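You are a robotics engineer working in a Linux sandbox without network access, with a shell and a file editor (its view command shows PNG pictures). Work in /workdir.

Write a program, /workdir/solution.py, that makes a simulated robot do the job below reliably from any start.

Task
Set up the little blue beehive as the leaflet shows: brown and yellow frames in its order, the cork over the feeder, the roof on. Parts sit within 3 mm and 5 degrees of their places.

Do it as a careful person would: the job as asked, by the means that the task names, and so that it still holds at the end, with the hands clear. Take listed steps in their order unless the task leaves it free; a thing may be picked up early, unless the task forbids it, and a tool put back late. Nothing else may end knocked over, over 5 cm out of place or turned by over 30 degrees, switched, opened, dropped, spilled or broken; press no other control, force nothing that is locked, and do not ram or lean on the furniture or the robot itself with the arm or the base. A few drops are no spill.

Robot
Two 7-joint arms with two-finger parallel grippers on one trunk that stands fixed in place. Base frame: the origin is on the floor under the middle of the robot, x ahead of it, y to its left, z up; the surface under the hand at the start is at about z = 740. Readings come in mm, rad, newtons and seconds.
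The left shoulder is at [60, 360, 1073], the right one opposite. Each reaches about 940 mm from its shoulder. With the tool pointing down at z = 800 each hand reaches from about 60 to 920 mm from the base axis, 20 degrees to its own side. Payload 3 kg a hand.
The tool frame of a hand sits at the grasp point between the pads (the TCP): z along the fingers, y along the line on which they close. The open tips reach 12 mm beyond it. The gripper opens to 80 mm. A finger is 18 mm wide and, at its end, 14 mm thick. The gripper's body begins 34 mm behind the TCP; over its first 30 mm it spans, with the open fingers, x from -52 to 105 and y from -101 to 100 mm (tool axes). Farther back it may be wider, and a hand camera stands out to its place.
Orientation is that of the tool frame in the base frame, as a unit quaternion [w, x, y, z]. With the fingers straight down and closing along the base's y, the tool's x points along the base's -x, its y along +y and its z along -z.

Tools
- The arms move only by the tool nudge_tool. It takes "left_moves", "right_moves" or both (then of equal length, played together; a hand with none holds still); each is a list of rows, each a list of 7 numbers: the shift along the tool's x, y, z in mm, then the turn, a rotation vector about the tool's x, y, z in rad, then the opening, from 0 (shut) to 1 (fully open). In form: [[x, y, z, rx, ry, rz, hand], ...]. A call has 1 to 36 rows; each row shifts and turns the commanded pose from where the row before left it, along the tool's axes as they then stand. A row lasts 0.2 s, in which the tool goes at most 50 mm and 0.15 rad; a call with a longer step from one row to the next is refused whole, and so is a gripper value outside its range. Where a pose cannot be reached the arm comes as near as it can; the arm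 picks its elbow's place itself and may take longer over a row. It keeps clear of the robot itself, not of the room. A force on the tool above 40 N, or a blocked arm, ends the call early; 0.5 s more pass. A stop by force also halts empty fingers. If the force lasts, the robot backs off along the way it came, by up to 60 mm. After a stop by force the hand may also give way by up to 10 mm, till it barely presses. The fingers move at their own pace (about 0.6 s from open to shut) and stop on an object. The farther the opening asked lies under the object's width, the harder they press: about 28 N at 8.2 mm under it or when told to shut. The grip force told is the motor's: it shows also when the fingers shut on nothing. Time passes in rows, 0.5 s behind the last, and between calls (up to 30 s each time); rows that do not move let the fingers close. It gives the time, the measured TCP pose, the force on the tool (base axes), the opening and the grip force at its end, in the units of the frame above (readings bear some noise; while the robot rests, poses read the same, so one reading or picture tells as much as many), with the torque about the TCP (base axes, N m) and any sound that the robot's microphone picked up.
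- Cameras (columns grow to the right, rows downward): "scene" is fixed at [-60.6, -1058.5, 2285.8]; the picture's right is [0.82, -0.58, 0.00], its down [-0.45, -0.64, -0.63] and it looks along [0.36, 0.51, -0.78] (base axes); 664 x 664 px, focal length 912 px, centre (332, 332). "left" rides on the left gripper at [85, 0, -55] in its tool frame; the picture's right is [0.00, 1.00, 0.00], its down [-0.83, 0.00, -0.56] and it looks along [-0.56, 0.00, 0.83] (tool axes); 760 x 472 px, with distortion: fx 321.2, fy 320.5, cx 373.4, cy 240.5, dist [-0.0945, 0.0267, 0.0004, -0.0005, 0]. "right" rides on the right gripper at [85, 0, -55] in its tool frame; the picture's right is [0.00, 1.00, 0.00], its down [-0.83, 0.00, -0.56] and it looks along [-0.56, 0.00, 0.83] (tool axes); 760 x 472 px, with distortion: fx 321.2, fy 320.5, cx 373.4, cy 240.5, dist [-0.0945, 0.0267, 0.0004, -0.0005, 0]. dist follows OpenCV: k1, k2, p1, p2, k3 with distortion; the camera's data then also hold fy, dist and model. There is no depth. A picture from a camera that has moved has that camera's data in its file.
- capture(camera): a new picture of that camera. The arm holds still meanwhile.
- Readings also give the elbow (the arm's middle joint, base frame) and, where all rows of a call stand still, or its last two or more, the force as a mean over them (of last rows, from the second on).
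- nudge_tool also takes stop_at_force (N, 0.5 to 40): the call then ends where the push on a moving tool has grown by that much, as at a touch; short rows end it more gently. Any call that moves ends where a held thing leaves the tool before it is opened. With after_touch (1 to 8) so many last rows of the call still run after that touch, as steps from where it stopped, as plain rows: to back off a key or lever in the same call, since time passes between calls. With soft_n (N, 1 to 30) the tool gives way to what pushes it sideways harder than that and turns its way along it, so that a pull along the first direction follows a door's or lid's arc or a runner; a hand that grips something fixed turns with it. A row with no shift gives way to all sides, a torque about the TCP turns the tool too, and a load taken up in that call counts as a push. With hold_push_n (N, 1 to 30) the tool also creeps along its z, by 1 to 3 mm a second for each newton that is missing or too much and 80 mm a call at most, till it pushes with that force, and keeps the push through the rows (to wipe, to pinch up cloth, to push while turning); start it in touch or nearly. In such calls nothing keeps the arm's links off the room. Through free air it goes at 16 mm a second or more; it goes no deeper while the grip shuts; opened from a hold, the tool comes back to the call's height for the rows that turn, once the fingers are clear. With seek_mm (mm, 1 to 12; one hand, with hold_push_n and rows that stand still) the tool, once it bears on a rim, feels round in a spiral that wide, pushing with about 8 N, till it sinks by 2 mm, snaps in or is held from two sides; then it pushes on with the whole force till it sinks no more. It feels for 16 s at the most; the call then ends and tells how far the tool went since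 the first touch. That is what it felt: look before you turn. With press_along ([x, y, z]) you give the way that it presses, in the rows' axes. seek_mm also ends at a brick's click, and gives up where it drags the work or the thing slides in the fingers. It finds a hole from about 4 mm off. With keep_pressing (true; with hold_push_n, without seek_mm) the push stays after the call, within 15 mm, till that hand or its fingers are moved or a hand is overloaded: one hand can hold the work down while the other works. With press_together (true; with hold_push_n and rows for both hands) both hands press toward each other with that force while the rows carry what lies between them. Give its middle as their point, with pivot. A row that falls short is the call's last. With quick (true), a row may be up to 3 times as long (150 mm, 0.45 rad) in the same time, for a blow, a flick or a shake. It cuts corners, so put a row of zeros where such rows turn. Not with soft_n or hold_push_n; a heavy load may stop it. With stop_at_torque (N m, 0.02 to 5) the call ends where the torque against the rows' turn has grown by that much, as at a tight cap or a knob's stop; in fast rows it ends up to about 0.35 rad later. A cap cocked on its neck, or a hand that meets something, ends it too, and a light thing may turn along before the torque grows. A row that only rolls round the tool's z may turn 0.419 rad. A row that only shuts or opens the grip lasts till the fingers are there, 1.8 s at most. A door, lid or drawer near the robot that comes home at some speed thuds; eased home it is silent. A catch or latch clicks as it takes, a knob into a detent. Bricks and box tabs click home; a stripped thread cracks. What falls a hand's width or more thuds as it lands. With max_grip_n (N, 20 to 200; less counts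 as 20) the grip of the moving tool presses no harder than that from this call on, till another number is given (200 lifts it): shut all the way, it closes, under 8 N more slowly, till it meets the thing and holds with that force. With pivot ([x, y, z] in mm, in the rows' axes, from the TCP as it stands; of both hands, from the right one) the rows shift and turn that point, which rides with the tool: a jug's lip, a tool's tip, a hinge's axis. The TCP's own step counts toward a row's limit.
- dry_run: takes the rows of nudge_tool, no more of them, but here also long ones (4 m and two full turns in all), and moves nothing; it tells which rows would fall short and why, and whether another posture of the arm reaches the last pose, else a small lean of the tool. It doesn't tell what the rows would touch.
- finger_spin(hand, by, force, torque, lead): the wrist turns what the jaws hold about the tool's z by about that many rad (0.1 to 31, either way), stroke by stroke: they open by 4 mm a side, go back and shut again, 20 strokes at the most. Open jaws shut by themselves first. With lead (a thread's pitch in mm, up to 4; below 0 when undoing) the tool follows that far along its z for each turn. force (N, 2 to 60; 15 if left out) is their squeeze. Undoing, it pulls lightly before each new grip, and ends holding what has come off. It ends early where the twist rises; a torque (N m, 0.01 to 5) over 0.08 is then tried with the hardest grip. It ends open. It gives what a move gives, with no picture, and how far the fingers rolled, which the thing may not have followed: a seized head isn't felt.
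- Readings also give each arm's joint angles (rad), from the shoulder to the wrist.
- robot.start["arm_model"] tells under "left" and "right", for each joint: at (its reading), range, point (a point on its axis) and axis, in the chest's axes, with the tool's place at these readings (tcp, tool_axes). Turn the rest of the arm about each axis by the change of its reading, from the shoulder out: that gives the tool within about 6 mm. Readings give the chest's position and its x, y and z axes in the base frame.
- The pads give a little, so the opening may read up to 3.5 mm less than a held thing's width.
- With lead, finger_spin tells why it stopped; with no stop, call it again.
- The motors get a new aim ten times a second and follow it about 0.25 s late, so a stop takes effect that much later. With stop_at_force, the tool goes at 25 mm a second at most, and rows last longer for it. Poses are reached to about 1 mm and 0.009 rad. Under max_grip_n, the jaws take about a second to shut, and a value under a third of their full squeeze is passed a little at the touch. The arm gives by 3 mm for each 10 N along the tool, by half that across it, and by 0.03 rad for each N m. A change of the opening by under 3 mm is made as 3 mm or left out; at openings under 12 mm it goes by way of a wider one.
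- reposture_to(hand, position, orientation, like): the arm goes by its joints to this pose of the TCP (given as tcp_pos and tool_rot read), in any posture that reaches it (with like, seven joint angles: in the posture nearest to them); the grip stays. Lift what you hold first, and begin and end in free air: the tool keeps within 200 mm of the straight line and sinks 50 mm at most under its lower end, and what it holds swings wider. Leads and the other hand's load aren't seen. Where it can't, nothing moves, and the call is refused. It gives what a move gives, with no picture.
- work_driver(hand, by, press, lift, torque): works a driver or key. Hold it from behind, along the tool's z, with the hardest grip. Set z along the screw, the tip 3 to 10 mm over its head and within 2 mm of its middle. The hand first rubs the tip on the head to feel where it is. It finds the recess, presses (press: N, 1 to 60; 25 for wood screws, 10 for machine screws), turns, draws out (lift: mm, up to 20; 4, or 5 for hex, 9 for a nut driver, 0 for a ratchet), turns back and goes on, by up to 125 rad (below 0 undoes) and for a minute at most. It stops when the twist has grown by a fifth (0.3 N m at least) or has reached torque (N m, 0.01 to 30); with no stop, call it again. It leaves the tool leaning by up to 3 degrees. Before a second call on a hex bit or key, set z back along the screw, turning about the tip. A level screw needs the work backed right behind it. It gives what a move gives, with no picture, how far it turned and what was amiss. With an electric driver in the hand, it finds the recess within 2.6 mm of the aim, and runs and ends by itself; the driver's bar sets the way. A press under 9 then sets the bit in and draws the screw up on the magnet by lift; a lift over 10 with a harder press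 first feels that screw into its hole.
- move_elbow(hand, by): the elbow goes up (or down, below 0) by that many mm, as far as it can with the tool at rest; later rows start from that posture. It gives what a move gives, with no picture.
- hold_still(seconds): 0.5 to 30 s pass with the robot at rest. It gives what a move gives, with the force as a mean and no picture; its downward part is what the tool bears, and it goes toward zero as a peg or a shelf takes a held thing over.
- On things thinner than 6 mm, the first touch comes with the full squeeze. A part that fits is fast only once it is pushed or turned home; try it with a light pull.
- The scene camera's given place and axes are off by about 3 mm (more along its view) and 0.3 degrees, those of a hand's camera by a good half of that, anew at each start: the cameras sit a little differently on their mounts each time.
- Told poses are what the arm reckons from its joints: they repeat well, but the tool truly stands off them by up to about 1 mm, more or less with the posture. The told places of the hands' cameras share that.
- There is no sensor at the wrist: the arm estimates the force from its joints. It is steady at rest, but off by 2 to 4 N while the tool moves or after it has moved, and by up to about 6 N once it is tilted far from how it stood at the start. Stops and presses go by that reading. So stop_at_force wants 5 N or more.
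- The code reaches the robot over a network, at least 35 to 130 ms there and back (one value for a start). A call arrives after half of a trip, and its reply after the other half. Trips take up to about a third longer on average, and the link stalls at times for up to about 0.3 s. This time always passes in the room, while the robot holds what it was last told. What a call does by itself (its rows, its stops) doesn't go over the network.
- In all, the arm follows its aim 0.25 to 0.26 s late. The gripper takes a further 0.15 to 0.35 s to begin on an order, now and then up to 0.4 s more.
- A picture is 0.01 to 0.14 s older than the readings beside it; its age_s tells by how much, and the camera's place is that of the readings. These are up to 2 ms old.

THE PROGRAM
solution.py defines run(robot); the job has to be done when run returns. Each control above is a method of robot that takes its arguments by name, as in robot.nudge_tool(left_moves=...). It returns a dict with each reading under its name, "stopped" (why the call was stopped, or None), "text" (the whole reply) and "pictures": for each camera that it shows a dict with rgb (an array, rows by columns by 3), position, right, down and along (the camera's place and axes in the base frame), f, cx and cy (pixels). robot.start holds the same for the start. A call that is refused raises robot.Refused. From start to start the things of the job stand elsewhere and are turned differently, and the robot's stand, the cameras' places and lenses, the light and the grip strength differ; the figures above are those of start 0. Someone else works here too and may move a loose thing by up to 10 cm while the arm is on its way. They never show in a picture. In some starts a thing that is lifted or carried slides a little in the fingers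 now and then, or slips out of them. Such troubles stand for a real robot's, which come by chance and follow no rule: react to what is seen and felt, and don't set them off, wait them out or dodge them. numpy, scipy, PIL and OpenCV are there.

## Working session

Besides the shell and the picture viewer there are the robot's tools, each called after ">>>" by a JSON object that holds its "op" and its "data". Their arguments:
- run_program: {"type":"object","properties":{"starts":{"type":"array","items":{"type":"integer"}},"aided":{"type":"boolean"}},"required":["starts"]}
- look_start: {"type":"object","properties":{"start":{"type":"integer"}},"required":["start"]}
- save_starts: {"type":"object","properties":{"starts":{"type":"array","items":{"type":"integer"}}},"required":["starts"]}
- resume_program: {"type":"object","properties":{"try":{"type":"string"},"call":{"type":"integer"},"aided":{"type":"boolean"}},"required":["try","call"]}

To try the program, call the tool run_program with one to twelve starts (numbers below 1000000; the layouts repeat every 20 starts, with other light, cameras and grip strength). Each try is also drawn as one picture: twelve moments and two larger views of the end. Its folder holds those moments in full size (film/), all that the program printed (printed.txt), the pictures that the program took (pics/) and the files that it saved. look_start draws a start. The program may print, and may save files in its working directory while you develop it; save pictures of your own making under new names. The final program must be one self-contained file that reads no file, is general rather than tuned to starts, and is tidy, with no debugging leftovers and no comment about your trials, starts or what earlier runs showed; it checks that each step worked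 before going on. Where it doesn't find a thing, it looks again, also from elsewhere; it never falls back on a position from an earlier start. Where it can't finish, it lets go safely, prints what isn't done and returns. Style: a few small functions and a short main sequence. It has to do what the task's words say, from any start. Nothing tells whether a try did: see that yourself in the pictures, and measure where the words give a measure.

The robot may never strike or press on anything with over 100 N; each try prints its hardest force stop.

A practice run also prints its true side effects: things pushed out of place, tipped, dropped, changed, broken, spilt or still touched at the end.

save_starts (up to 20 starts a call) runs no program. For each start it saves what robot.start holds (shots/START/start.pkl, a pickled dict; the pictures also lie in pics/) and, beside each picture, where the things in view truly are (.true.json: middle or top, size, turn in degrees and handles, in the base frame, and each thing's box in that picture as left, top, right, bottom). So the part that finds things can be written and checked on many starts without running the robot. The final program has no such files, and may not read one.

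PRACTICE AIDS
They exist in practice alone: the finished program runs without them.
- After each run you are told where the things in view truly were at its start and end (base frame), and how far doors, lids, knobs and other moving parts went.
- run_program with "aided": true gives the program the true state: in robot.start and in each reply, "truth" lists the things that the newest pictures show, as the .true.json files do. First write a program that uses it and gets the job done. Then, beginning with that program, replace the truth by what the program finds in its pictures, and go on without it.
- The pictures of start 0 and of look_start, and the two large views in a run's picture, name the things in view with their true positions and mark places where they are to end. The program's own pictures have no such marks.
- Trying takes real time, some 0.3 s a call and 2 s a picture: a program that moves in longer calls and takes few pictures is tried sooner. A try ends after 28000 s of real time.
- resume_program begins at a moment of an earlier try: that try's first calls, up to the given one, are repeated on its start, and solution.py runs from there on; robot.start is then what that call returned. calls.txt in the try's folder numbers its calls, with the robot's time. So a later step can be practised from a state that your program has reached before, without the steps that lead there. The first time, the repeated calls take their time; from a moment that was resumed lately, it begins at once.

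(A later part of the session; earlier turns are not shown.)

```bash
cd /workdir; wc -l src/*.py; cat src/a_geometry.py src/b_models.py
```

```text
  159 src/a_geometry.py
  142 src/b_models.py
  306 src/c_vision.py
  127 src/d_arm.py
  128 src/e_plan.py
  333 src/f_job.py
 1195 total
"""Sets up the little blue mating hive as its leaflet shows.

Every part is a small solid model. It is found by fitting the model's edges to the pictures of the
hand cameras, taken with a grasp that is free both where it lies and where it goes, measured again
in the fingers, set down by feel and checked in its place. Lengths are in mm, angles in degrees,
and a pose is a 4 x 4 matrix.
"""
from collections import namedtuple
from contextlib import suppress
from functools import cached_property
from itertools import chain, islice, product

import cv2
import numpy as np
from scipy.spatial import ConvexHull
from scipy.spatial.transform import Rotation

X, Y, Z = np.eye(3)
HERE = np.eye(4)
TABLE, MAT = 740, 752


# ---------------------------------------------------------------- poses

def unit(v):
    return np.asarray(v, float) / np.linalg.norm(v, axis=-1, keepdims=True)


def pose(rotation=np.eye(3), position=(0, 0, 0)):
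    result = np.eye(4)
    result[:3, :3], result[:3, 3] = rotation, position
    return result


def shift(x=0.0, y=0.0, z=0.0):
    return pose(position=(x, y, z))


def turn(axis, degrees):
    return pose(Rotation.from_rotvec(unit(axis) * degrees, degrees=True).as_matrix())


def twist(steps):
    """The poses that shift by steps[..., :3] and turn by the rotation vectors steps[..., 3:]."""
    steps = np.asarray(steps, float)
    result = np.tile(np.eye(4), steps.shape[:-1] + (1, 1))
    turns = Rotation.from_rotvec(steps[..., 3:].reshape(-1, 3), degrees=True).as_matrix()
    result[..., :3, :3] = turns.reshape(steps.shape[:-1] + (3, 3))
    result[..., :3, 3] = steps[..., :3]
    return result


def untwist(a):
    return np.r_[a[:3, 3], Rotation.from_matrix(a[:3, :3]).as_rotvec(degrees=True)]


def inv(a):
    return np.linalg.inv(a)


def apply(a, points):
    return points @ np.swapaxes(a[..., :3, :3], -1, -2) + a[..., None, :3, 3]


def about(frame, motions):
    """Motions given along the axes of a frame, as motions in the room."""
    return frame @ motions @ inv(frame)


def gap(a, b):
    """The distance and the angle between two poses."""
    step = untwist(inv(a) @ b)
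    return np.linalg.norm(step[:3]), np.linalg.norm(step[3:])


def angle(a, b):
    return np.degrees(np.arccos(np.clip(unit(a) @ unit(b), -1, 1)))


def swing(a, b):
    """The shortest turn that takes direction a to direction b."""
    return pose(Rotation.align_vectors([b], [a])[0].as_matrix())


# ---------------------------------------------------------------- solids

def box(xs, ys, zs):
    """The corners of a box; a single number stands for a range from minus it to plus it."""
    return np.array(list(product(*[(-r, r) if np.isscalar(r) else r for r in (xs, ys, zs)])), float)


def rod(*rings, y=0.0):
    """The corners of an upright round solid through rings of (radius, height)."""
    angles = np.arange(32) * np.pi / 16
    return np.array([(r * np.cos(a), y + r * np.sin(a), z) for r, z in rings for a in angles])


def hull_edges(hull, spacing):
    """Points along the edges of a convex solid: rows of place, direction and both face normals."""
    rows = []
    for i, k in product(range(len(hull.simplices)), range(3)):
        j = hull.neighbors[i, k]
        first, second = hull.equations[[i, j], :3]
        if i < j and first @ second < 0.999:
            a, b = hull.points[np.delete(hull.simplices[i], k)]
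            count = int(np.linalg.norm(b - a) / spacing + 0.618 * (3 * i + k) % 1)
            rows += [(a + (b - a) * (n + 0.5) / count, unit(b - a), first, second) for n in range(count)]
    return np.reshape(rows, (-1, 4, 3))


class Shape:
    """A body made of convex solids. Marks (holes, slits) only add their top outline to its edges,
    and blanks only add to its bulk. Edges under the height `shaded` are lost in its own shadow."""

    def __init__(self, solids, marks=(), blanks=(), spacing=3.0, shaded=-np.inf):
        self.solids, self.spacing = [*solids, *blanks], spacing
        self.corners = np.vstack(self.solids)
        self.bounds = box(*zip(self.corners.min(0), self.corners.max(0)))
        self.middle = self.bounds.mean(0)
        self.radius = np.linalg.norm(self.corners - self.middle, axis=1).max()
        hulls = [ConvexHull(s) for s in self.solids]
        self.planes = [np.unique(h.equations.round(5), axis=0) for h in hulls]
        self.wire = np.vstack([np.vstack([h.points, h.points.mean(0), hull_edges(h, spacing)[:, 0]]) for h in hulls])
        edges = np.vstack([hull_edges(h, spacing) for h in hulls[:len(solids)]])
        filled = sum(self.distance(edges[:, 0] + 0.2 * (a * edges[:, 2] + b * edges[:, 3])) < 0
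                     for a, b in product((-1, 1), repeat=2))
        outlines = [hull_edges(ConvexHull(m), spacing) for m in marks]
        edges = edges[(filled % 2 == 1) & (edges[:, 0, 2] > shaded)]
        self.edges = np.vstack([edges, *[e[e[:, 2:, 2].max(1) > 0.99] for e in outlines]])

    def distance(self, points):
        """How far points lie outside the body (below 0: inside)."""
        return np.min([(points @ p[:, :3].T + p[:, 3]).max(-1) for p in self.planes], axis=0)

    def nearest(self, points, limit):
        """The least distance of any point from the body, if that is under limit."""
        close = points[(abs(points - self.middle) < self.bounds[-1] - self.middle + limit).all(1)]
        return self.distance(close).min(initial=limit)

    def hides(self, points, eye):
        """Which points the body hides from an eye."""
        hidden = np.zeros(len(points), bool)
        for p in self.planes:
            near, far = points @ p[:, :3].T + p[:, 3] + 0.15, p[:, :3] @ eye + p[:, 3] + 0.15
            cut = near / (near - far + 1e-9)
            enter = np.where(near > 0, np.where(far > 0, 2, cut), 0).max(1)
            leave = np.where((near <= 0) & (far > 0), cut, 1).min(1)
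            hidden |= enter < leave
        return hidden


def clearance(bodies, others, limit=8.0):
    """The least distance, up to limit, from some (shape, pose) pairs to others and to the table."""
    least = min(limit, *[apply(place, shape.corners)[:, 2].min() - TABLE for shape, place in bodies])
    for (a, first), (b, second) in product(bodies, others):
        between = inv(second) @ first
        if np.linalg.norm(apply(between, a.middle) - b.middle) < a.radius + b.radius + limit:
            least = min(least, b.nearest(apply(between, a.wire), limit), a.nearest(apply(inv(between), b.wire), limit))
    return least


# ---------------------------------------------------------------- the kit
# The hive's axes: origin under the middle of its body, entrance toward -x, feeder toward -y.

def pair(solid, axis):
    """A solid and its mirror image across an axis."""
    return [solid, solid * (1 - 2 * axis)]


HIVE = Shape(
    [box(69, 133, (0, 16)), *pair(box((59, 69), 133, (16, 119)), X), *pair(box(59, (119, 133), (16, 119)), Y),
     *pair(box((50, 59), 119, (16, 106)), X), box(50, (-71, -66), (16, 49)), box((-105, -69), 60, (0, 10)),
     *pair(box((-79, -76.5), (20, 34), (10, 55)), Y)],
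    blanks=[*pair(rod((3, 119), (3, 130), (1.5, 133), y=126), Y), *pair(box((50, 59), (-74, 119), (106, 112)), X),
            *pair(box((-76.5, -69), (27, 34), (10, 55)), Y)], spacing=4, shaded=1)
BOARD = Shape(
    [box(175, 470, (-12, 0)), box((-146, -112), (-373, -339), (0, 34)),
     *[box((x, x + 10), (-420, -350), (0, 20)) for x in (-74, -56)], *[box((-64, -56), (y, y + 8), (0, 20)) for y in (-420, -358)],
     *[box((x, x + 9), (-435, -195), (76, 88)) for x in (-9, 100)],
     *[box((x, x + 9), (y, y + 10), (0, 76)) for x in (-9, 100) for y in (-435, -205)]], spacing=8)
FEEDER = Shape([*pair(box(48, (19, 22), (0, 73)), Y), *pair(box((45, 48), 19, (0, 73)), X), box(45, 19, (0, 44))])
LID = Shape([box(48, 22.2, (5.6, 8)), box(5.9, 8.9, (8, 25))], blanks=[box(44, 18, (0, 5.6))],
            marks=[m for x in (15, 22, 29, 36) for m in pair(box((x - 1.5, x + 1.5), 14.5, (7, 8)), X)])
FRAME = Shape([box(58, 8, (82, 91)), *pair(box((39, 45.5), 6.3, (2, 82)), X), box(39, 6.3, (2, 6))],
              blanks=[box(39, 2, (6, 82))])
GATE = Shape([box(2.6, 25, (0, 92)), box((-19.5, -2.6), 12.7, (67, 91))])
CROWN = Shape([box(69, 133, (0, 8)), box(60, (-37, -23), (8, 29)), box(60, (61, 75), (8, 29))], shaded=1,
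              marks=[rod((r, 0), (r, 8), y=y) for r, y in ((3.8, -126), (3.8, 126), (12.2, -90), (8.7, 22))])
CORK = Shape([rod((16.8, 8), (16.8, 23), (15.3, 24)), rod((11, 0), (11, 8))], spacing=2)
PLUG = Shape([rod((12.5, 30), (12.5, 45), (11, 46)), rod((7.5, 22), (7.5, 30)), rod((3, 0), (5, 6), (5, 22))], spacing=2)
ROOF = Shape([box(79.6, 143.8, (35, 43)), *pair(box((72, 79.6), 143.8, (0, 35)), X), *pair(box(72, (136, 143.8), (0, 35)), Y),
              box(10.6, 49.5, (43, 62))], shaded=1)

FINGER = Shape([box(9, (0, 14), (-6, 12)), np.vstack([box(9.5, (0, 15), (-6, -5)), box(10.5, (8, 27), (-42, -34))])])
PALM = Shape([np.vstack([box(17, 97, (-36, -35)), box(21, 103, (-60, -48)), box(31, 101, (-100, -88))]),
              rod((47, -100), (55, -260)), box((-53, -25), 16, (-98, -53))], spacing=6)
CAMERA = Shape([box((68, 106), 16, (-82, -42)), box((20, 70), 8, (-105, -62))], spacing=6)

# Ranges of hue, saturation and value.
ANY = (0, 360), (0, 1), (0, 1)
GREEN = (65, 150), (0.25, 1), (0.06, 1)
PALE = (0, 360), (0, 0.35), (0.3, 1)
BROWN = (-10, 33), (0.15, 1), (0.04, 1)
YELLOW = (30, 70), (0.25, 1), (0.15, 1)
ORANGE = (2, 24), (0.4, 1), (0.35, 1)
WOOD = (22, 65), (0.1, 0.75), (0.2, 1)
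RED = (-20, 10), (0.25, 1), (0.15, 1)

RACK_SLOTS = np.array([shift(50, -215 - 40 * k, 5.5) for k in range(6)])
BROWN_SLOTS, YELLOW_SLOTS = (69, 7, -24), (100, 38, -55)

Grip = namedtuple("Grip", "pose width cost")


def hand_bodies(tool, opening):
    """The fingers, the palm and the camera as (shape, pose) pairs."""
    return [*[(FINGER, tool @ turn(Z, side) @ shift(y=opening / 2)) for side in (0, 180)], (PALM, tool), (CAMERA, tool)]


def pinches(points, across, width, leans, depth=9, toward=-Z, cost=0.0):
    """Grips that close along an axis, with the finger tips depth beyond any of some points."""
    for point, lean, side in product(points, leans, (1, -1)):
        along = turn(across, lean)[:3, :3] @ toward
        axes = np.c_[np.cross(side * across, along), side * across, along]
        yield Grip(pose(axes, point + (depth - 12) * along), width, cost + min(abs(lean), 30) / 50)


class Thing:
    """Something on the table, and where it was last seen. It looks the same after each of its
    turns, and may be found upright or in one of its other rests."""

    def __init__(self, name, shape, colour, turns=1, rests=()):
        self.name, self.shape, self.colour, self.rests = name, shape, colour, np.array([HERE, *rests])
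        self.turns = [turn(Z, 360 * k / turns) for k in range(turns)]
        self.round = turns > 2
        self.play = np.repeat([4, np.degrees(4 / shape.radius)], 3)
        self.place, self.base, self.fitted = None, None, False

    @property
    def middle(self):
        return apply(self.place, self.shape.middle)[0]

    @property
    def heights(self):
        return apply(self.place, self.shape.corners)[:, 2]

    def goes(self, base, seat, stops, *grips, slack=2.2):
        """Makes this a part with a seat on a base. On its way down it is aimed anew at each stop, and
        it has caught on something if it stays more than slack too high."""
        self.base, self.seat, self.stops, self.slack = base, shift(*seat), [shift(*stop) for stop in stops], slack
        aloft, self.grips = shift(z=2 * TABLE), []
        for grip in chain(*grips):
            room = clearance(hand_bodies(aloft @ grip.pose, grip.width + 9), [(self.shape, aloft)], 4)
            if room > 0.5:
                self.grips.append(grip._replace(cost=grip.cost + (4 - room) / 2))
        return self


def unpack(hive):
    """The parts in the leaflet's order."""
    slight, wide, round_about = range(-20, 21, 10), range(-35, 36, 7), range(0, 360, 15)
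    on_edge, on_end, upside_down = turn(X, 90), turn(Y, 90), turn(Y, 180)
    feeder = Thing("feeder", FEEDER, GREEN, 2, [on_edge, on_end, upside_down]).goes(
        hive, (0, -95, 16), [(0, 0, 120), (0, 0, 40)],
        pinches([(x, 20.5, 71) for x in (-30, 30)], Y, 3, wide),
        pinches([(x, 20.5, 74) for x in (-32, 0, 32)], Y, 3, wide, depth=8, cost=1),
        pinches([(38, 0, 10), (38, 0, 30), (0, 0, 10)], Y, 44, range(45, 271, 15), depth=5, cost=3),
        pinches([(0, 10, 36.7)], Z, 73.5, range(-45, 46, 15), depth=5, toward=-Y, cost=3), slack=4)
    lid = Thing("feeder lid", LID, PALE, 2, [turn(Y, 158), turn(X, 128)]).goes(
        feeder, (0, 0, 70), [(0, 0, 50), (0, 0, 10)],
        pinches([(0, 0, 21)], X, 12, slight), pinches([(0, 0, 21)], Y, 18, slight, cost=0.5),
        pinches([(25, 0, 6.5), (0, 0, 6.5)], Y, 44, range(90, 271, 15), depth=4, cost=3))
    frames = [Thing(name, FRAME, colour, 2, [on_edge]).goes(
        hive, (0, y, 25.3), [(0, 0, 110), (0, 0, 18)],
        *[pinches([(57.5, 0, 86.5)], Z, 9, range(-30, 31, 15), depth=4, toward=s * Y, cost=3) for s in (1, -1)],
        *[pinches([(x, 0, 91)], Y, 16, [lean], depth=depth - abs(lean) / 7, cost=x / 20 + (7 - depth) / 4)
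          for x, depth, lean in product((0, 15, 30), (7, 5), wide)])
        for name, colour, slots in (("brown frame", BROWN, BROWN_SLOTS), ("yellow frame", YELLOW, YELLOW_SLOTS))
        for y in slots]
    lying = [turn(Y, -78), turn(Y, -55), on_end, turn(Y, -90) @ turn(Z, 65), turn(Y, -90) @ turn(Z, -65)]
    gate = Thing("entrance gate", GATE, ORANGE, 1, lying).goes(
        hive, (-73, 0, 12), [(-10, 0, 60), (0, 0, 50)],
        pinches([(x, 0, 82) for x in (-15.5, -17.5)], Y, 25, [0]), pinches([(-15, 0, 80)], Y, 25, range(-135, 0, 15), depth=7),
        pinches([(0, 0, z) for z in (25, 40, 55, 70)], Y, 50, round_about, depth=4),
        pinches([(0, 0, z) for z in (12, 35)], Y, 50, [-90], depth=1.2, cost=3),
        *[pinches([(0, 0, z) for z in (55, 70, 84)], turn(Z, roll)[:3, 1], 50, range(60, 136, 15), depth=6, cost=5)
          for roll in (-12, 12)],
        *[pinches([(0, 22 * s, z) for z in (20, 40)], X, 6, range(-45, 46, 15), toward=-s * Y) for s in (1, -1)],
        slack=5)
    crown = Thing("crown board", CROWN, WOOD).goes(
        hive, (0, 0, 119), [(0, 0, 40), (0, 0, 19)],
        pinches([(0, -30, 22)], Y, 14, slight), pinches([(0, 68, 22)], Y, 14, slight, cost=6), slack=3.5)
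    cork = Thing("cork", CORK, WOOD, 12, [on_end, upside_down]).goes(
        crown, (0, -90, 0), [(0, 0, 35), (0, 0, 13)], pinches([(0, 0, 20)], Y, 34, slight),
        pinches([(0, 0, 10)], Y, 34, range(75, 286, 15), depth=4))
    plug = Thing("queen cell plug", PLUG, RED, 12, [turn(Y, 82), upside_down]).goes(
        crown, (0, 22, -22), [(0, 0, 40), (0, 0, 13)], pinches([(0, 0, 42)], Y, 25, slight),
        pinches([(0, 0, 19)], Y, 15, range(75, 286, 15), depth=5))
    roof = Thing("roof", ROOF, PALE, 2).goes(
        crown, (0, 0, -5), [(0, 0, 60), (0, 0, 42)], pinches([(0, 0, 56)], X, 22, slight), slack=4)
    return [feeder, lid, *frames, gate, crown, cork, plug, roof]
```

```bash
cd /workdir; cat src/c_vision.py
```

```text
# ---------------------------------------------------------------- seeing

def sample(image, pixels):
    """The values of an image at any array of pixels; 0 beyond its border."""
    flat = pixels.reshape(-1, 2).astype(np.float32)
    grid = np.resize(flat, (len(flat) // 1024 + 1, 1024, 2))
    values = cv2.remap(image, grid, None, cv2.INTER_LINEAR)
    return values.reshape(-1, *image.shape[2:])[:len(flat)].reshape(pixels.shape[:-1] + image.shape[2:])


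def clarity(gx, gy, nx, ny):
    """How clearly, from 0 to 1, colour slopes (gx, gy) show an edge with the normal (nx, ny)."""
    across, along = (np.sqrt(np.einsum("...c,...c", g, g)) for g in (gx * nx + gy * ny, gx * ny - gy * nx))
    strength = np.maximum(across - 1.5 * along, 0)
    return strength / (strength + 0.04)


class View:
    """One picture of a hand camera. Bodies are the (shape, pose) pairs that rode with the hand."""

    def __init__(self, picture, mount=HERE, bodies=()):
        axes = Rotation.from_matrix(np.c_[picture["right"], picture["down"], picture["along"]])
        self.told = pose(axes.as_matrix(), picture["position"])
        self.camera = self.told @ mount
        self.focus = np.array([picture["f"], picture.get("fy", picture["f"])])
        self.centre = np.array([picture["cx"], picture["cy"]])
        self.size = np.array(picture["rgb"].shape[1::-1])
        self.lens = picture.get("dist", np.zeros(5))
        self.bodies = list(bodies)
        self.rgb = cv2.GaussianBlur(np.float32(picture["rgb"]), (0, 0), 0.8)
        self.hsv = cv2.cvtColor(self.rgb / 255, cv2.COLOR_RGB2HSV)
        self.slopes = [cv2.Sobel(np.log(self.rgb + 40), -1, dx, 1 - dx, scale=1 / 8) for dx in (1, 0)]

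    def project(self, points):
        local = (points - self.camera[:3, 3]) @ self.camera[:3, :3]
        flat = np.clip(local[..., :2] / np.maximum(local[..., 2:], 1), -2, 2)
        x, y = flat[..., 0], flat[..., 1]
        k1, k2, p1, p2, k3 = self.lens
        r = x * x + y * y
        gain = 1 + r * (k1 + r * (k2 + r * k3)) + 2 * p1 * y + 2 * p2 * x
        return np.stack([x * gain + p2 * r, y * gain + p1 * r], -1) * self.focus + self.centre

    def covers(self, pixels):
        return ((pixels > 4) & (pixels < self.size - 5)).all(-1)

    def outline(self, points, directions):
        """The pixels of edge points and the picture's normals to their edges."""
        pixels = self.project(points)
        return pixels, unit((self.project(points + 0.5 * directions) - pixels)[..., ::-1] * (1, -1) + 1e-9)

    def facing(self, edges, places):
        """What share of each edge's length is turned to the camera, for one pose or an array of them."""
        points, directions, first, second = edges.transpose(1, 0, 2)
        sight = unit((inv(places) @ self.camera)[..., None, :3, 3] - points)
        a, b = (first * sight).sum(-1) > 0, (second * sight).sum(-1) > 0
        return np.where((first * second).sum(-1) < 0.6, a | b, a != b) * np.sqrt(1.001 - (directions * sight).sum(-1) ** 2)

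    def edges_of(self, shape, place, others=()):
        """The edge points of a shape that show in this view, and their directions, in the shape's axes."""
        points = apply(place, shape.edges[:, 0])
        seen = (self.facing(shape.edges, place) > 0.25) & self.covers(self.project(points))
        for body, at in [(shape, place), *others, *self.bodies]:
            seen[seen] = ~body.hides(apply(inv(at), points[seen]), (inv(at) @ self.camera)[:3, 3])
        return shape.edges[seen, 0], shape.edges[seen, 1]

    def nearest_edges(self, pixels, normals, reach):
        """For each pixel, the offset along its normal to the likeliest edge, and that edge's clarity."""
        offsets = np.arange(-reach - 0.5, reach + 0.6, 0.5)
        line = pixels[:, None] + offsets[:, None] * normals[:, None]
        lines = line + np.multiply.outer((-1.2, 0, 1.2), normals[:, None, ::-1] * (1, -1))
        profile = clarity(*(sample(s, lines) for s in self.slopes), *normals.T[:, :, None, None]).mean(0)
        before, here, after = profile[:, :-2], profile[:, 1:-1], profile[:, 2:]
        peaks = here * (here >= before) * (here > after)
        best = np.arange(len(pixels)), (peaks * np.exp(-(offsets[1:-1] / reach) ** 2)).argmax(1)
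        fine = (after - before)[best] / np.maximum((2 * here - before - after)[best], 1e-6) / 4
        return offsets[1:-1][best[1]] + np.clip(fine, -0.25, 0.25), peaks[best]

    def tinted(self, colour):
        """A weight that is 1 at and beside the pixels of a colour (ranges of hue, saturation and value)."""
        low, high = np.transpose(colour)
        inside = ((self.hsv[..., 0] - low[0]) % 360 <= high[0] - low[0]) & (
            (self.hsv[..., 1:] >= low[1:]) & (self.hsv[..., 1:] <= high[1:])).all(-1)
        return 0.4 + 0.6 * cv2.dilate(cv2.erode(np.float32(inside), np.ones((3, 3))), np.ones((9, 9)))

    @cached_property
    def edges_by_direction(self):
        normals = np.float32([(np.cos(a), np.sin(a)) for a in np.arange(8) * np.pi / 8])
        return np.dstack([clarity(*self.slopes, nx, ny) for nx, ny in normals])

    def pixels_per_mm(self, points):
        return self.focus[0] / np.median(np.linalg.norm(points - self.camera[:3, 3], axis=-1))

    def bustle(self, thing, points, others):
        """How many edges of a thing's colour, and of no other known thing, lie around each point."""
        edges = self.edges_by_direction.max(-1) * self.tinted(thing.colour) ** 4
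        for shape, place in [*others, *self.bodies]:
            for corners in (apply(place, solid) for solid in shape.solids):
                if corners[:, 2].max() > MAT + 4:
                    cv2.fillConvexPoly(edges, cv2.convexHull(np.int32(self.project(corners))), 0)
        blur = 0.4 * thing.shape.radius * self.pixels_per_mm(points)
        around = cv2.GaussianBlur(edges, (0, 0), blur) * cv2.GaussianBlur(self.tinted(thing.colour), (0, 0), blur) ** 6
        return sample(around, self.project(points))

    def rough_judge(self, thing, blur, count):
        """A quick score for arrays of poses, from some edge points that may be off by blur pixels."""
        maps = self.edges_by_direction * self.tinted(thing.colour)[..., None]
        maps = cv2.GaussianBlur(cv2.dilate(maps, np.ones((2 * round(blur / 2) + 1,) * 2)), (0, 0), blur / 2)
        maps -= 0.6 * maps.mean(-1, keepdims=True)
        edges = RANDOM.permutation(thing.shape.edges)[:count]

        def judge(places):
            pixels, normals = self.outline(apply(places, edges[:, 0]), edges[:, 1] @ places[..., :3, :3].mT)
            column, row = np.moveaxis(np.clip(pixels.round().astype(int), 0, self.size - 1), -1, 0)
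            direction = np.round(np.arctan2(normals[..., 1], normals[..., 0]) * 8 / np.pi).astype(int) % 8
            return ((maps[row, column, direction] - 0.08) * self.covers(pixels) * self.facing(edges, places)).sum(-1)
        return judge


NUDGES = twist(0.01 * np.eye(6))
RANDOM = np.random.default_rng(0)
GLIMPSE = 60  # an outline shorter than this tells nothing
STILL_THERE, FOUND, BEYOND_DOUBT = 0.26, 0.33, 0.4  # the least qualities of matches


class Match(namedtuple("Match", "place borne shown")):
    """A pose of a thing, with the length of its outline that should show and that the views bear out."""

    evidence = property(lambda self: self.borne - 0.25 * self.shown)
    quality = property(lambda self: self.borne / (self.shown + 15))


def best_of(matches):
    return max(matches, key=lambda match: match.evidence)


def edge_equations(view, place, edges, motions, reach):
    """Weighted linear equations for how much of each small motion brings edge points onto the picture's edges."""
    points = apply(place, edges[0])
    pixels, normals = view.outline(points, edges[1] @ place[:3, :3].T)
    offsets, strengths = view.nearest_edges(pixels, normals, reach)
    rates = ((view.project(apply(motions, points)) - pixels) * normals).sum(-1).T / 0.01
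    return np.c_[rates, offsets] * (strengths / np.sqrt(1 + (offsets / (0.25 * reach)) ** 2))[:, None]


def solve(equations):
    rows = np.vstack(equations)
    return np.linalg.lstsq(rows[:, :-1], rows[:, -1], rcond=None)[0]


def fit(shape, start, views, others, spread, frame):
    """The pose near start at which a shape's edges lie on those of the views. Spread tells, for the
    three shifts and the three turns along the axes of a frame, how far off start may be."""
    total, place, stiffness = np.zeros(6), start, 1.5 / np.maximum(spread, 0.01)
    for reach in (6, 4, 2.5, 2):
        seen = [view.edges_of(shape, place, others) for view in views]
        for _ in range(2):
            equations = [edge_equations(view, place, edges, about(frame, NUDGES), reach)
                         for view, edges in zip(views, seen) if len(edges[0])]
            total += solve([*equations, np.c_[np.diag(stiffness), -stiffness * total]])
            place = about(frame, twist(total)) @ start
    return place


def rate(thing, place, views, others):
    """The match of a thing at a pose. Edges of one direction alone count for nothing."""
    totals = np.zeros(2)
    for view in views:
        points, directions = view.edges_of(thing.shape, place, others)
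        if len(points):
            points, directions = apply(place, points), directions @ place[:3, :3].T
            lengths = thing.shape.spacing * np.linalg.norm(np.cross(directions, unit(points - view.camera[:3, 3])), axis=1)
            pixels, normals = view.outline(points, directions)
            offsets, strengths = view.nearest_edges(pixels, normals, 2)
            borne = strengths * np.exp(-(offsets / 1.5) ** 2) * sample(view.tinted(thing.colour), pixels)
            totals += [2 * np.sqrt(abs(np.linalg.det(normals.T * lengths * w @ normals))) for w in (borne, 1)]
    return Match(place, *totals)


def distinct(thing, places, scores, count, apart):
    """The best few poses, leaving out those that put the thing nearly where a better one does."""
    places, kept = places[np.argsort(-scores)[:60 * count]], []
    marks = thing.shape.bounds * (Z if thing.round else 1)
    while len(places) and len(kept) < count:
        kept.append(places[0])
        places = places[np.linalg.norm(apply(places, marks) - apply(places[0], marks), axis=-1).max(1) > apart]
    return np.array(kept)


def roam(thing, guesses, views, spread, frame):
    """A few poses that roughly explain the views, got by letting the best guesses wander."""
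    def judge(blur, count):
        judges = [v.rough_judge(thing, min(blur * v.pixels_per_mm(guesses[:, :3, 3]), 12), count) for v in views]
        return lambda places: sum(j(places) for j in judges)

    score, count = judge(6, 80), 42 if len(guesses) > 2000 else 14
    scores = np.hstack([score(some) for some in np.array_split(guesses, len(guesses) // 1000 + 1)])
    places = distinct(thing, guesses, scores, count, 8)
    for blur, size in ((4, 1.0), (2, 0.4)):
        score = judge(blur, 140)
        for _ in range(4):
            steps = twist(RANDOM.normal(size=(len(places), 30, 6)) * spread * np.linspace(0, size, 30)[:, None])
            tries = places[:, None] @ steps if frame is None else about(frame, steps) @ places[:, None]
            places = tries[np.arange(len(places)), score(tries).argmax(1)]
        places = distinct(thing, places, score(places), count * blur // 14 + 1, 4)
    return places


def plausible(thing, place, others):
    """1 for a thing that rests on something; less if it floats or sinks in, and 0 if it is a known thing of its kind."""
    middle = apply(place, thing.shape.middle)
    if any(shape is thing.shape and np.linalg.norm(apply(at, shape.middle) - middle) < 10 for shape, at in others):
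        return 0
    return np.exp(-max(0, abs(clearance([(thing.shape, place)], others, 20)) - 3) / 8)


def recognise(thing, guesses, views, others, spread, frame=None, resting=False):
    """The best match of a thing in the views; the first guess is also tried as it is. Spread is
    along the axes of a frame, or the thing's own. A resting thing has to touch something."""
    matches = []
    for start in (guesses[0], *roam(thing, guesses, views, spread, frame)):
        place = fit(thing.shape, start, views, others, spread, start if frame is None else frame)
        match = rate(thing, place, views, others)
        matches.append(match._replace(borne=match.borne * plausible(thing, place, others)) if resting else match)
    return best_of(matches)


def track(thing, views, others, spread, frame=None, drops=(), doubt=BEYOND_DOUBT):
    """The match of a thing near where it was, or lower by any of some drops. If that is poorer than
    doubt it is sought farther off, in the ways in which it is loose. It counts as moved only if
    that suits the views clearly better."""
    def refit(start, play):
        axes = start if frame is None else frame
        match = rate(thing, fit(thing.shape, start, views, others, play, axes), views, others)
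        strayed = untwist(about(inv(axes), match.place @ inv(start))) / spread
        return match._replace(borne=match.borne * np.exp(-strayed @ strayed / 25))

    def better(old, new):
        return new if new.evidence > max(old.evidence, 0) + 0.06 * old.shown + 3 else old

    match = better(refit(thing.place, spread / 8), best_of(refit(shift(z=-drop) @ thing.place, spread) for drop in (0, *drops)))
    if match.quality < doubt and match.shown > GLIMPSE:
        loose = spread * (spread > spread.max() / 2.6)
        match = better(match, recognise(thing, jitter(match.place, 4 * loose, frame, 800), views, others, loose, frame))
    return match


def jitter(place, spread, frame=None, count=400):
    """Guesses around a pose, beginning with the pose itself."""
    steps = twist(RANDOM.normal(size=(count, 6)) * spread * np.linspace(0, 2, count)[:, None])
    return about(place if frame is None else frame, steps) @ place


def tops(spots, others):
    """The height of whatever is known to stand at each of some spots (x, y)."""
    heights = np.full(len(spots), float(TABLE))
    for corners in (apply(place, solid) for shape, place in others for solid in shape.solids):
        over = ((spots > corners.min(0)[:2]) & (spots < corners.max(0)[:2])).all(1)
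        heights[over] = np.maximum(heights[over], corners[:, 2].max())
    return heights


def scatter(thing, rest, views, others, area, fallen=False):
    """Guesses of a thing at rest between two corners (x, y), most of them where its colour has many
    edges. One that has fallen may lean, or lie on top of others."""
    count = int(np.clip(np.prod(area[1] - area[0]) / 3, 1500, 20000))
    leans = RANDOM.normal(size=(count, 6)) * RANDOM.uniform(0, 25 * fallen, (count, 1)) * (0, 0, 0, 1, 1, 0)
    places = twist(np.outer(RANDOM.uniform(0, 360, count), np.eye(6)[5])) @ twist(leans) @ rest @ shift(*-thing.shape.middle)
    spots = RANDOM.uniform(np.r_[area[0], TABLE], np.r_[area[1], MAT + 2], size=(5 * count, 3))
    if fallen:
        under = spots[::2, :2] + RANDOM.normal(size=spots[::2, :2].shape) * thing.shape.radius / 2
        spots[::2, 2] = tops(under, others) - RANDOM.exponential(thing.shape.radius / 4, len(under))
    spots[:, 2] = np.maximum(spots[:, 2], TABLE) - apply(rest, thing.shape.corners - thing.shape.middle)[:, 2].min()
    weights = sum(view.bustle(thing, spots, others) for view in views) ** 1.5 + 1e-15
    places[:, :3, 3] += RANDOM.choice(spots, count, p=weights / weights.sum())
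    return places


def search(thing, views, others, area, fallen=False):
    """The best match of a thing in an area. Its other rests are tried unless it is plainly upright."""
    matches = []
    for rest in thing.rests:
        guesses = scatter(thing, rest, views, others, np.array(area, float), fallen)
        matches.append(recognise(thing, guesses, views, others, thing.play, resting=True))
        if matches[0].quality > 0.6 and matches[0].shown > 500:
            break
    return best_of(matches)


def around(thing, distance):
    return thing.middle[:2] - distance, thing.middle[:2] + distance


def calibrate(hive, views, others):
    """How a camera truly sits on its mount, and the hive's pose, from views of it with different wrist turns."""
    start = shift(*hive[:2, 3], MAT) @ turn(Z, untwist(hive)[5])
    total, stiffness = np.zeros(12), 1.5 / np.array([5, 5, 0.2, 0.05, 0.05, 3, 2, 2, 2, 0.4, 0.4, 0.4])
    for reach in (8, 8, 6, 6, 4, 4, 3, 3, 2, 2, 2, 2):
        hive, equations = start @ twist(total[:6]), [np.c_[np.diag(stiffness), -stiffness * total]]
        for view in views:
            view.camera = view.told @ twist(total[6:])
            motions = np.vstack([about(hive, NUDGES), about(view.camera, inv(NUDGES))])
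            equations.append(edge_equations(view, hive, view.edges_of(HIVE, hive, others), motions, reach))
        total += solve(equations)
    return twist(total[6:]), hive
```

```bash
cd /workdir; cat src/d_arm.py src/e_plan.py
```

```text
# ---------------------------------------------------------------- the arms

DOWN = turn(Y, 180)
LENS = np.array([85.0, 0.0, -55.0])
TRAVEL_HEIGHT, CLEAR_HEIGHT = 1005, 915
REACH = 705
APPROACH = shift(z=-35)


class Trouble(Exception):
    """A step went wrong; the message tells how."""


def raised(tool, height=TRAVEL_HEIGHT):
    return shift(z=max(0, height - tool[2, 3])) @ tool


class Arm:
    def __init__(self, robot, name):
        self.robot, self.name, self.reading = robot, name, robot.start
        self.side = 1 if name == "left" else -1
        chest = np.array(robot.start["chest position"])
        self.shoulder = chest + np.array(robot.start["arm_model"][name]["point"][0]) @ robot.start["chest axes"]
        self.opening, self.mount = 80.0, HERE
        self.home, self.posture = shift(470, 600 * self.side, 1100) @ DOWN, robot.start[name + "_joint angles"]

    @property
    def tool(self):
        rotation = Rotation.from_quat(np.roll(self.reading[self.name + "_tool_rot"], -1))
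        return pose(rotation.as_matrix(), self.reading[self.name + "_tcp_pos"])

    @property
    def width(self):
        return self.reading[self.name + "_grip_width"]

    @property
    def parked(self):
        return gap(self.tool, self.home)[0] < 30

    def bearing(self, position):
        return np.degrees(np.arctan2(*(position[:2] - self.shoulder[:2])[::-1]))

    def wrist(self, tool):
        """The tool's yaw at which the wrist is in the middle of its range, and how far it is turned from there."""
        middle = self.bearing(tool[:3, 3]) - 45 * self.side
        yaw = untwist(swing(tool[:3, 2], -Z) @ tool @ DOWN)[5]
        return middle, (yaw - middle + 180) % 360 - 180

    def stretch(self, tool):
        """How far the wrist's centre is from the shoulder, here or at the height of travel."""
        offsets = [(inv(t)[:3] @ np.r_[self.shoulder, 1]) for t in (tool, raised(tool))]
        return max(np.hypot(np.hypot(x, y) - 88, z + 207) for x, y, z in offsets)

    def strain(self, tool):
        """How awkward a pose is for the arm; 0 at best."""
        return ((angle(tool[:3, 2], -Z) / 25) ** 2 + (self.wrist(tool)[1] / 100) ** 4
                + (max(0, self.stretch(tool) - REACH + 40) / 30) ** 2)

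    def eased(self, tool, pivot):
        """A pose leaned about a pivot just enough to be in reach."""
        axis = np.cross(pivot - self.shoulder, Z)
        leaned = (about(shift(*pivot), turn(axis, lean)) @ tool for lean in range(0, 40, 2))
        return next((t for t in leaned if self.stretch(t) < REACH), tool)

    def vantage(self, target, height, yaw, slant=28):
        """A tool pose at a height from which the camera sees a target slant degrees off the vertical."""
        back = (height - LENS[2] - target[2]) * np.tan(np.radians(slant)) - LENS[0]
        return self.eased(shift(*target[:2], height) @ turn(Z, self.bearing(target) + yaw) @ shift(-back) @ DOWN, target)

    def rows(self, goals, pace, swivel=7):
        """Rows through the goals, at most pace mm and swivel degrees each, that keep the wrist in its range."""
        path = [self.tool]
        for goal in goals:
            a, b = (np.r_[t[:3, 3], untwist(swing(-Z, t[:3, 2]))[3:5], sum(self.wrist(t))] for t in (path[-1], goal))
            count = int(max(np.linalg.norm((b - a)[:3]) / pace, np.linalg.norm((b - a)[3:]) / swivel)) + 1
            path += [twist([*c[:5], 0]) @ turn(Z, c[5]) @ DOWN for c in np.linspace(a, b, count + 1)[1:]]
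        steps = [untwist(inv(a) @ b) for a, b in zip(path, path[1:])]
        return [[*s[:3].tolist(), *np.radians(s[3:]).tolist(), self.opening / 80] for s in steps]

    def route(self, goal):
        return raised(self.tool), raised(goal), goal

    def reaches(self, goal):
        reply = self.robot.dry_run(**{self.name + "_moves": self.rows(self.route(goal), 150, 40)})
        return "short" not in reply["text"]

    def move(self, *goals, pace=40, touch=None, press=None):
        """Goes through some poses, and tells whether it got there. With touch it stops where it meets
        that force; with press it keeps pushing along the fingers with that force."""
        options = {name: force for name, force in (("stop_at_force", touch), ("hold_push_n", press)) if force}
        rows = self.rows(goals, pace) + self.rows([self.tool], pace)
        for first in range(0, len(rows), 36):
            self.reading = self.robot.nudge_tool(**{self.name + "_moves": rows[first:first + 36]}, **options)
            if self.reading["stopped"] or "out of reach" in self.reading["text"]:
                break
        return not self.reading["stopped"] and gap(self.tool, goals[-1])[0] < 10

    def unwind(self):
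        """Brings the joints back to an easy posture, high over the table."""
        self.move(raised(self.tool, 1100))
        self.reading = self.robot.reposture_to(
            hand=self.name, position=self.reading[self.name + "_tcp_pos"],
            orientation=self.reading[self.name + "_tool_rot"], like=self.posture)

    def travel(self, goal):
        """Goes up, across and down; slowly and by feel where things may be in the way."""
        clear = raised(goal, CLEAR_HEIGHT)
        arrived = self.move(*self.route(clear))
        if not arrived and not self.reading["stopped"]:
            self.unwind()
            arrived = self.move(*self.route(clear))
        if not arrived or clear[2, 3] > goal[2, 3] and not self.move(clear, goal, touch=12):
            raise Trouble(f"the {self.name} arm stopped short ({self.reading['stopped'] or 'out of reach'})")

    def grip(self, opening):
        self.opening = min(opening, 80)
        self.reading = self.robot.nudge_tool(**{self.name + "_moves": self.rows([self.tool] * 2, 1)})

    def release(self):
        self.grip(max(self.width + 6, 13))
        self.move(self.tool @ APPROACH, touch=20)

    def look(self):
        picture = self.robot.capture(camera=self.name)["pictures"][self.name]
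        return View(picture, self.mount, hand_bodies(self.tool, self.width)[:3])


# ---------------------------------------------------------------- choosing grips

MEETING = shift(520, 0, 1030)

Hold = namedtuple("Hold", "cost arm grip turned tool rise")
Plan = namedtuple("Plan", "cost pick put relay")


def opening_for(grip, margin):
    return np.clip(grip.width + 2 * margin, 13, 80)


def holds(arms, part, place, skew):
    """The ways to hold a part that is at a place, the easiest first. The tool may be skew degrees off the grip."""
    ways = []
    for arm, grip, turned in product(arms, part.grips, part.turns):
        ideal = place @ turned @ grip.pose
        if angle(ideal[:3, 2], -Z) < 55:
            tool = arm.eased(ideal, ideal[:3, 3])
            if gap(tool, ideal)[1] < skew + 1 and arm.stretch(tool) < REACH:
                ways.append(Hold(grip.cost + arm.strain(tool) + gap(tool, ideal)[1], arm, grip, turned, tool, 0))
    return sorted(ways, key=lambda way: way.cost)


def fit_to_pick(hold, others):
    """A hold with the cost of a tight spot added; None if the open hand has no room. The fingers
    may stop a little short, or come at a thin plate askew, since it lines up between them."""
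    opening = opening_for(hold.grip, 4.5)
    for roll, short in product((0, 14, -14) if hold.grip.width < 7 else (0,), (0, 1.2, 2.4)):
        tool = hold.tool @ about(shift(z=8), turn(X, roll)) @ shift(z=-short)
        room = clearance(hand_bodies(tool, opening) + hand_bodies(tool @ APPROACH, opening), others)
        if room > 1:
            return hold._replace(cost=hold.cost + (8 - room) ** 2 / 6 + abs(roll) + 3 * short, tool=tool)
    return None


def free_picks(picks, others):
    return sorted(islice(filter(None, (fit_to_pick(hold, others) for hold in picks)), 40), key=lambda hold: hold.cost)


def fit_to_put(hold, others):
    """A hold with the least rise over the seat at which the fingers can open; None if that is too high."""
    rise = 0
    while rise < 14:
        room = clearance(hand_bodies(shift(z=rise) @ hold.tool, opening_for(hold.grip, 2.5)), others, 4)
        if room > 0.9:
            return hold._replace(cost=hold.cost + (rise / 6) ** 2 + (4 - room) / 4, rise=rise)
        rise += max(1, int(1 - room))
    return None


def direct_plans(picks, puts, others):
    """Plans in which one hand carries the part all the way."""
    pairs = [(a, b) for a, b in product(picks, puts) if a.arm is b.arm and a.grip is b.grip]
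    for a, b in sorted(pairs, key=lambda both: both[0].cost + both[1].cost)[:200]:
        if (pick := fit_to_pick(a, others)) and (put := fit_to_put(b, others)):
            yield Plan(pick.cost + put.cost, pick, put, None)


def meeting(giver, first, second):
    """The part's pose for a handover between two grips on it: the hands meet in a V."""
    up, across = -unit(first[:3, 2] + second[:3, 2]), giver.side * unit(second[:3, 2] - first[:3, 2])
    return MEETING @ inv(pose(np.c_[np.cross(across, up), across, up], (first + second)[:3, 3] / 2))


def relay_plans(part, picks, puts, others):
    """Plans in which the part changes hands; their relay is the taking hand's hold."""
    picks = free_picks(picks, others)
    puts = list(islice(filter(None, (fit_to_put(hold, others) for hold in puts)), 40))
    plans = []
    for pick, put, turned in product(picks, puts, part.turns[::len(part.turns) // 4 + 1]):
        first, second = pick.grip.pose, turned @ put.grip.pose
        if pick.arm is not put.arm and 65 < angle(first[:3, 2], second[:3, 2]) < 140:
            place = meeting(pick.arm, first, second)
            relay = put._replace(turned=turned, tool=place @ second)
            strain = pick.arm.strain(place @ first) + put.arm.strain(relay.tool)
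            plans.append(Plan(pick.cost + put.cost + strain / 3 + 12, pick, put, relay))
    for plan in sorted(plans, key=lambda plan: plan.cost):
        giving, taking = (hand_bodies(t, opening_for(hold.grip, 4.5))
                          for t, hold in ((giving_pose(plan), plan.pick), (plan.relay.tool, plan.put)))
        if clearance(giving, taking) > 4:
            yield plan


def giving_pose(plan):
    return plan.relay.tool @ inv(plan.relay.turned @ plan.relay.grip.pose) @ plan.pick.grip.pose


def plans(arms, part, place, others):
    """Ways to bring a part from a place to its seat: the best direct ones, then those with a handover."""
    picks, puts = holds(arms, part, place, 14), holds(arms, part, part.base.place @ part.seat, 0)
    for some in (direct_plans(picks, puts, others), relay_plans(part, picks, puts, others)):
        yield from sorted(islice(some, 40), key=lambda plan: plan.cost)


def elbow_room(spot, others):
    """How far it is from a spot to the nearest thing that stands on the table; tall ones count as nearer."""
    points = np.vstack([apply(place, shape.wire) for shape, place in others])
    points = points[points[:, 2] > MAT + 4]
    return (np.linalg.norm(points[:, :2] - spot[:2], axis=1) - 0.6 * (points[:, 2] - MAT)).min()


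def drags(arms, part, others):
    """Ways to slide a part into the open under the shut finger tips: (arm, tool pose, shift)."""
    columns = np.vstack([part.middle, (part.middle + apply(part.place, part.shape.bounds)) / 2])[:, None] + np.outer(range(60, -30, -1), Z)
    spots = [column[inside.argmax()] for column, inside in zip(columns, part.shape.distance(apply(inv(part.place), columns)) < 0)
             if inside.any()]
    ways = [length * turn(Z, heading)[:3, 0] for length in (30, 60, 90) for heading in range(0, 360, 15)]
    ways = [way for way in sorted(ways, key=lambda way: way[0] / 10 - elbow_room(part.middle + way, others))
            if clearance([(part.shape, shift(*way[:2] * share, 6) @ part.place) for share in (0.2, 0.6, 1)], others) > -1]
    ways[:8] = sorted(ways[:8], key=lambda way: not any(plans(arms, part, shift(*way) @ part.place, others)))
    for way, spot, arm, yaw in product(ways, spots, arms, range(0, 360, 15)):
        tool = shift(*spot + 15 * Z) @ turn(Z, yaw) @ DOWN
        if arm.strain(tool) < 2 and clearance(hand_bodies(tool, 0) + hand_bodies(shift(*way) @ tool, 0), others) > 2:
            yield arm, tool, way


def clear_spot(arm, part, board, others):
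    """A pose in which an arm can lay the part in its hand on the bare table in front of the board."""
    def cost(move):
        return arm.strain(move @ arm.tool) - min(elbow_room(apply(move, part.middle)[0], others), 200) / 20

    height = part.middle[2] - part.heights.min()
    spots = apply(board, np.linspace((-200 - part.shape.radius, -250, 0), (-200 - part.shape.radius, 250, 0), 11))
    return min((shift(*spot[:2], TABLE + height) @ turn(Z, yaw) @ shift(*-part.middle)
                for spot in spots for yaw in range(0, 360, 30)), key=cost) @ part.place
```

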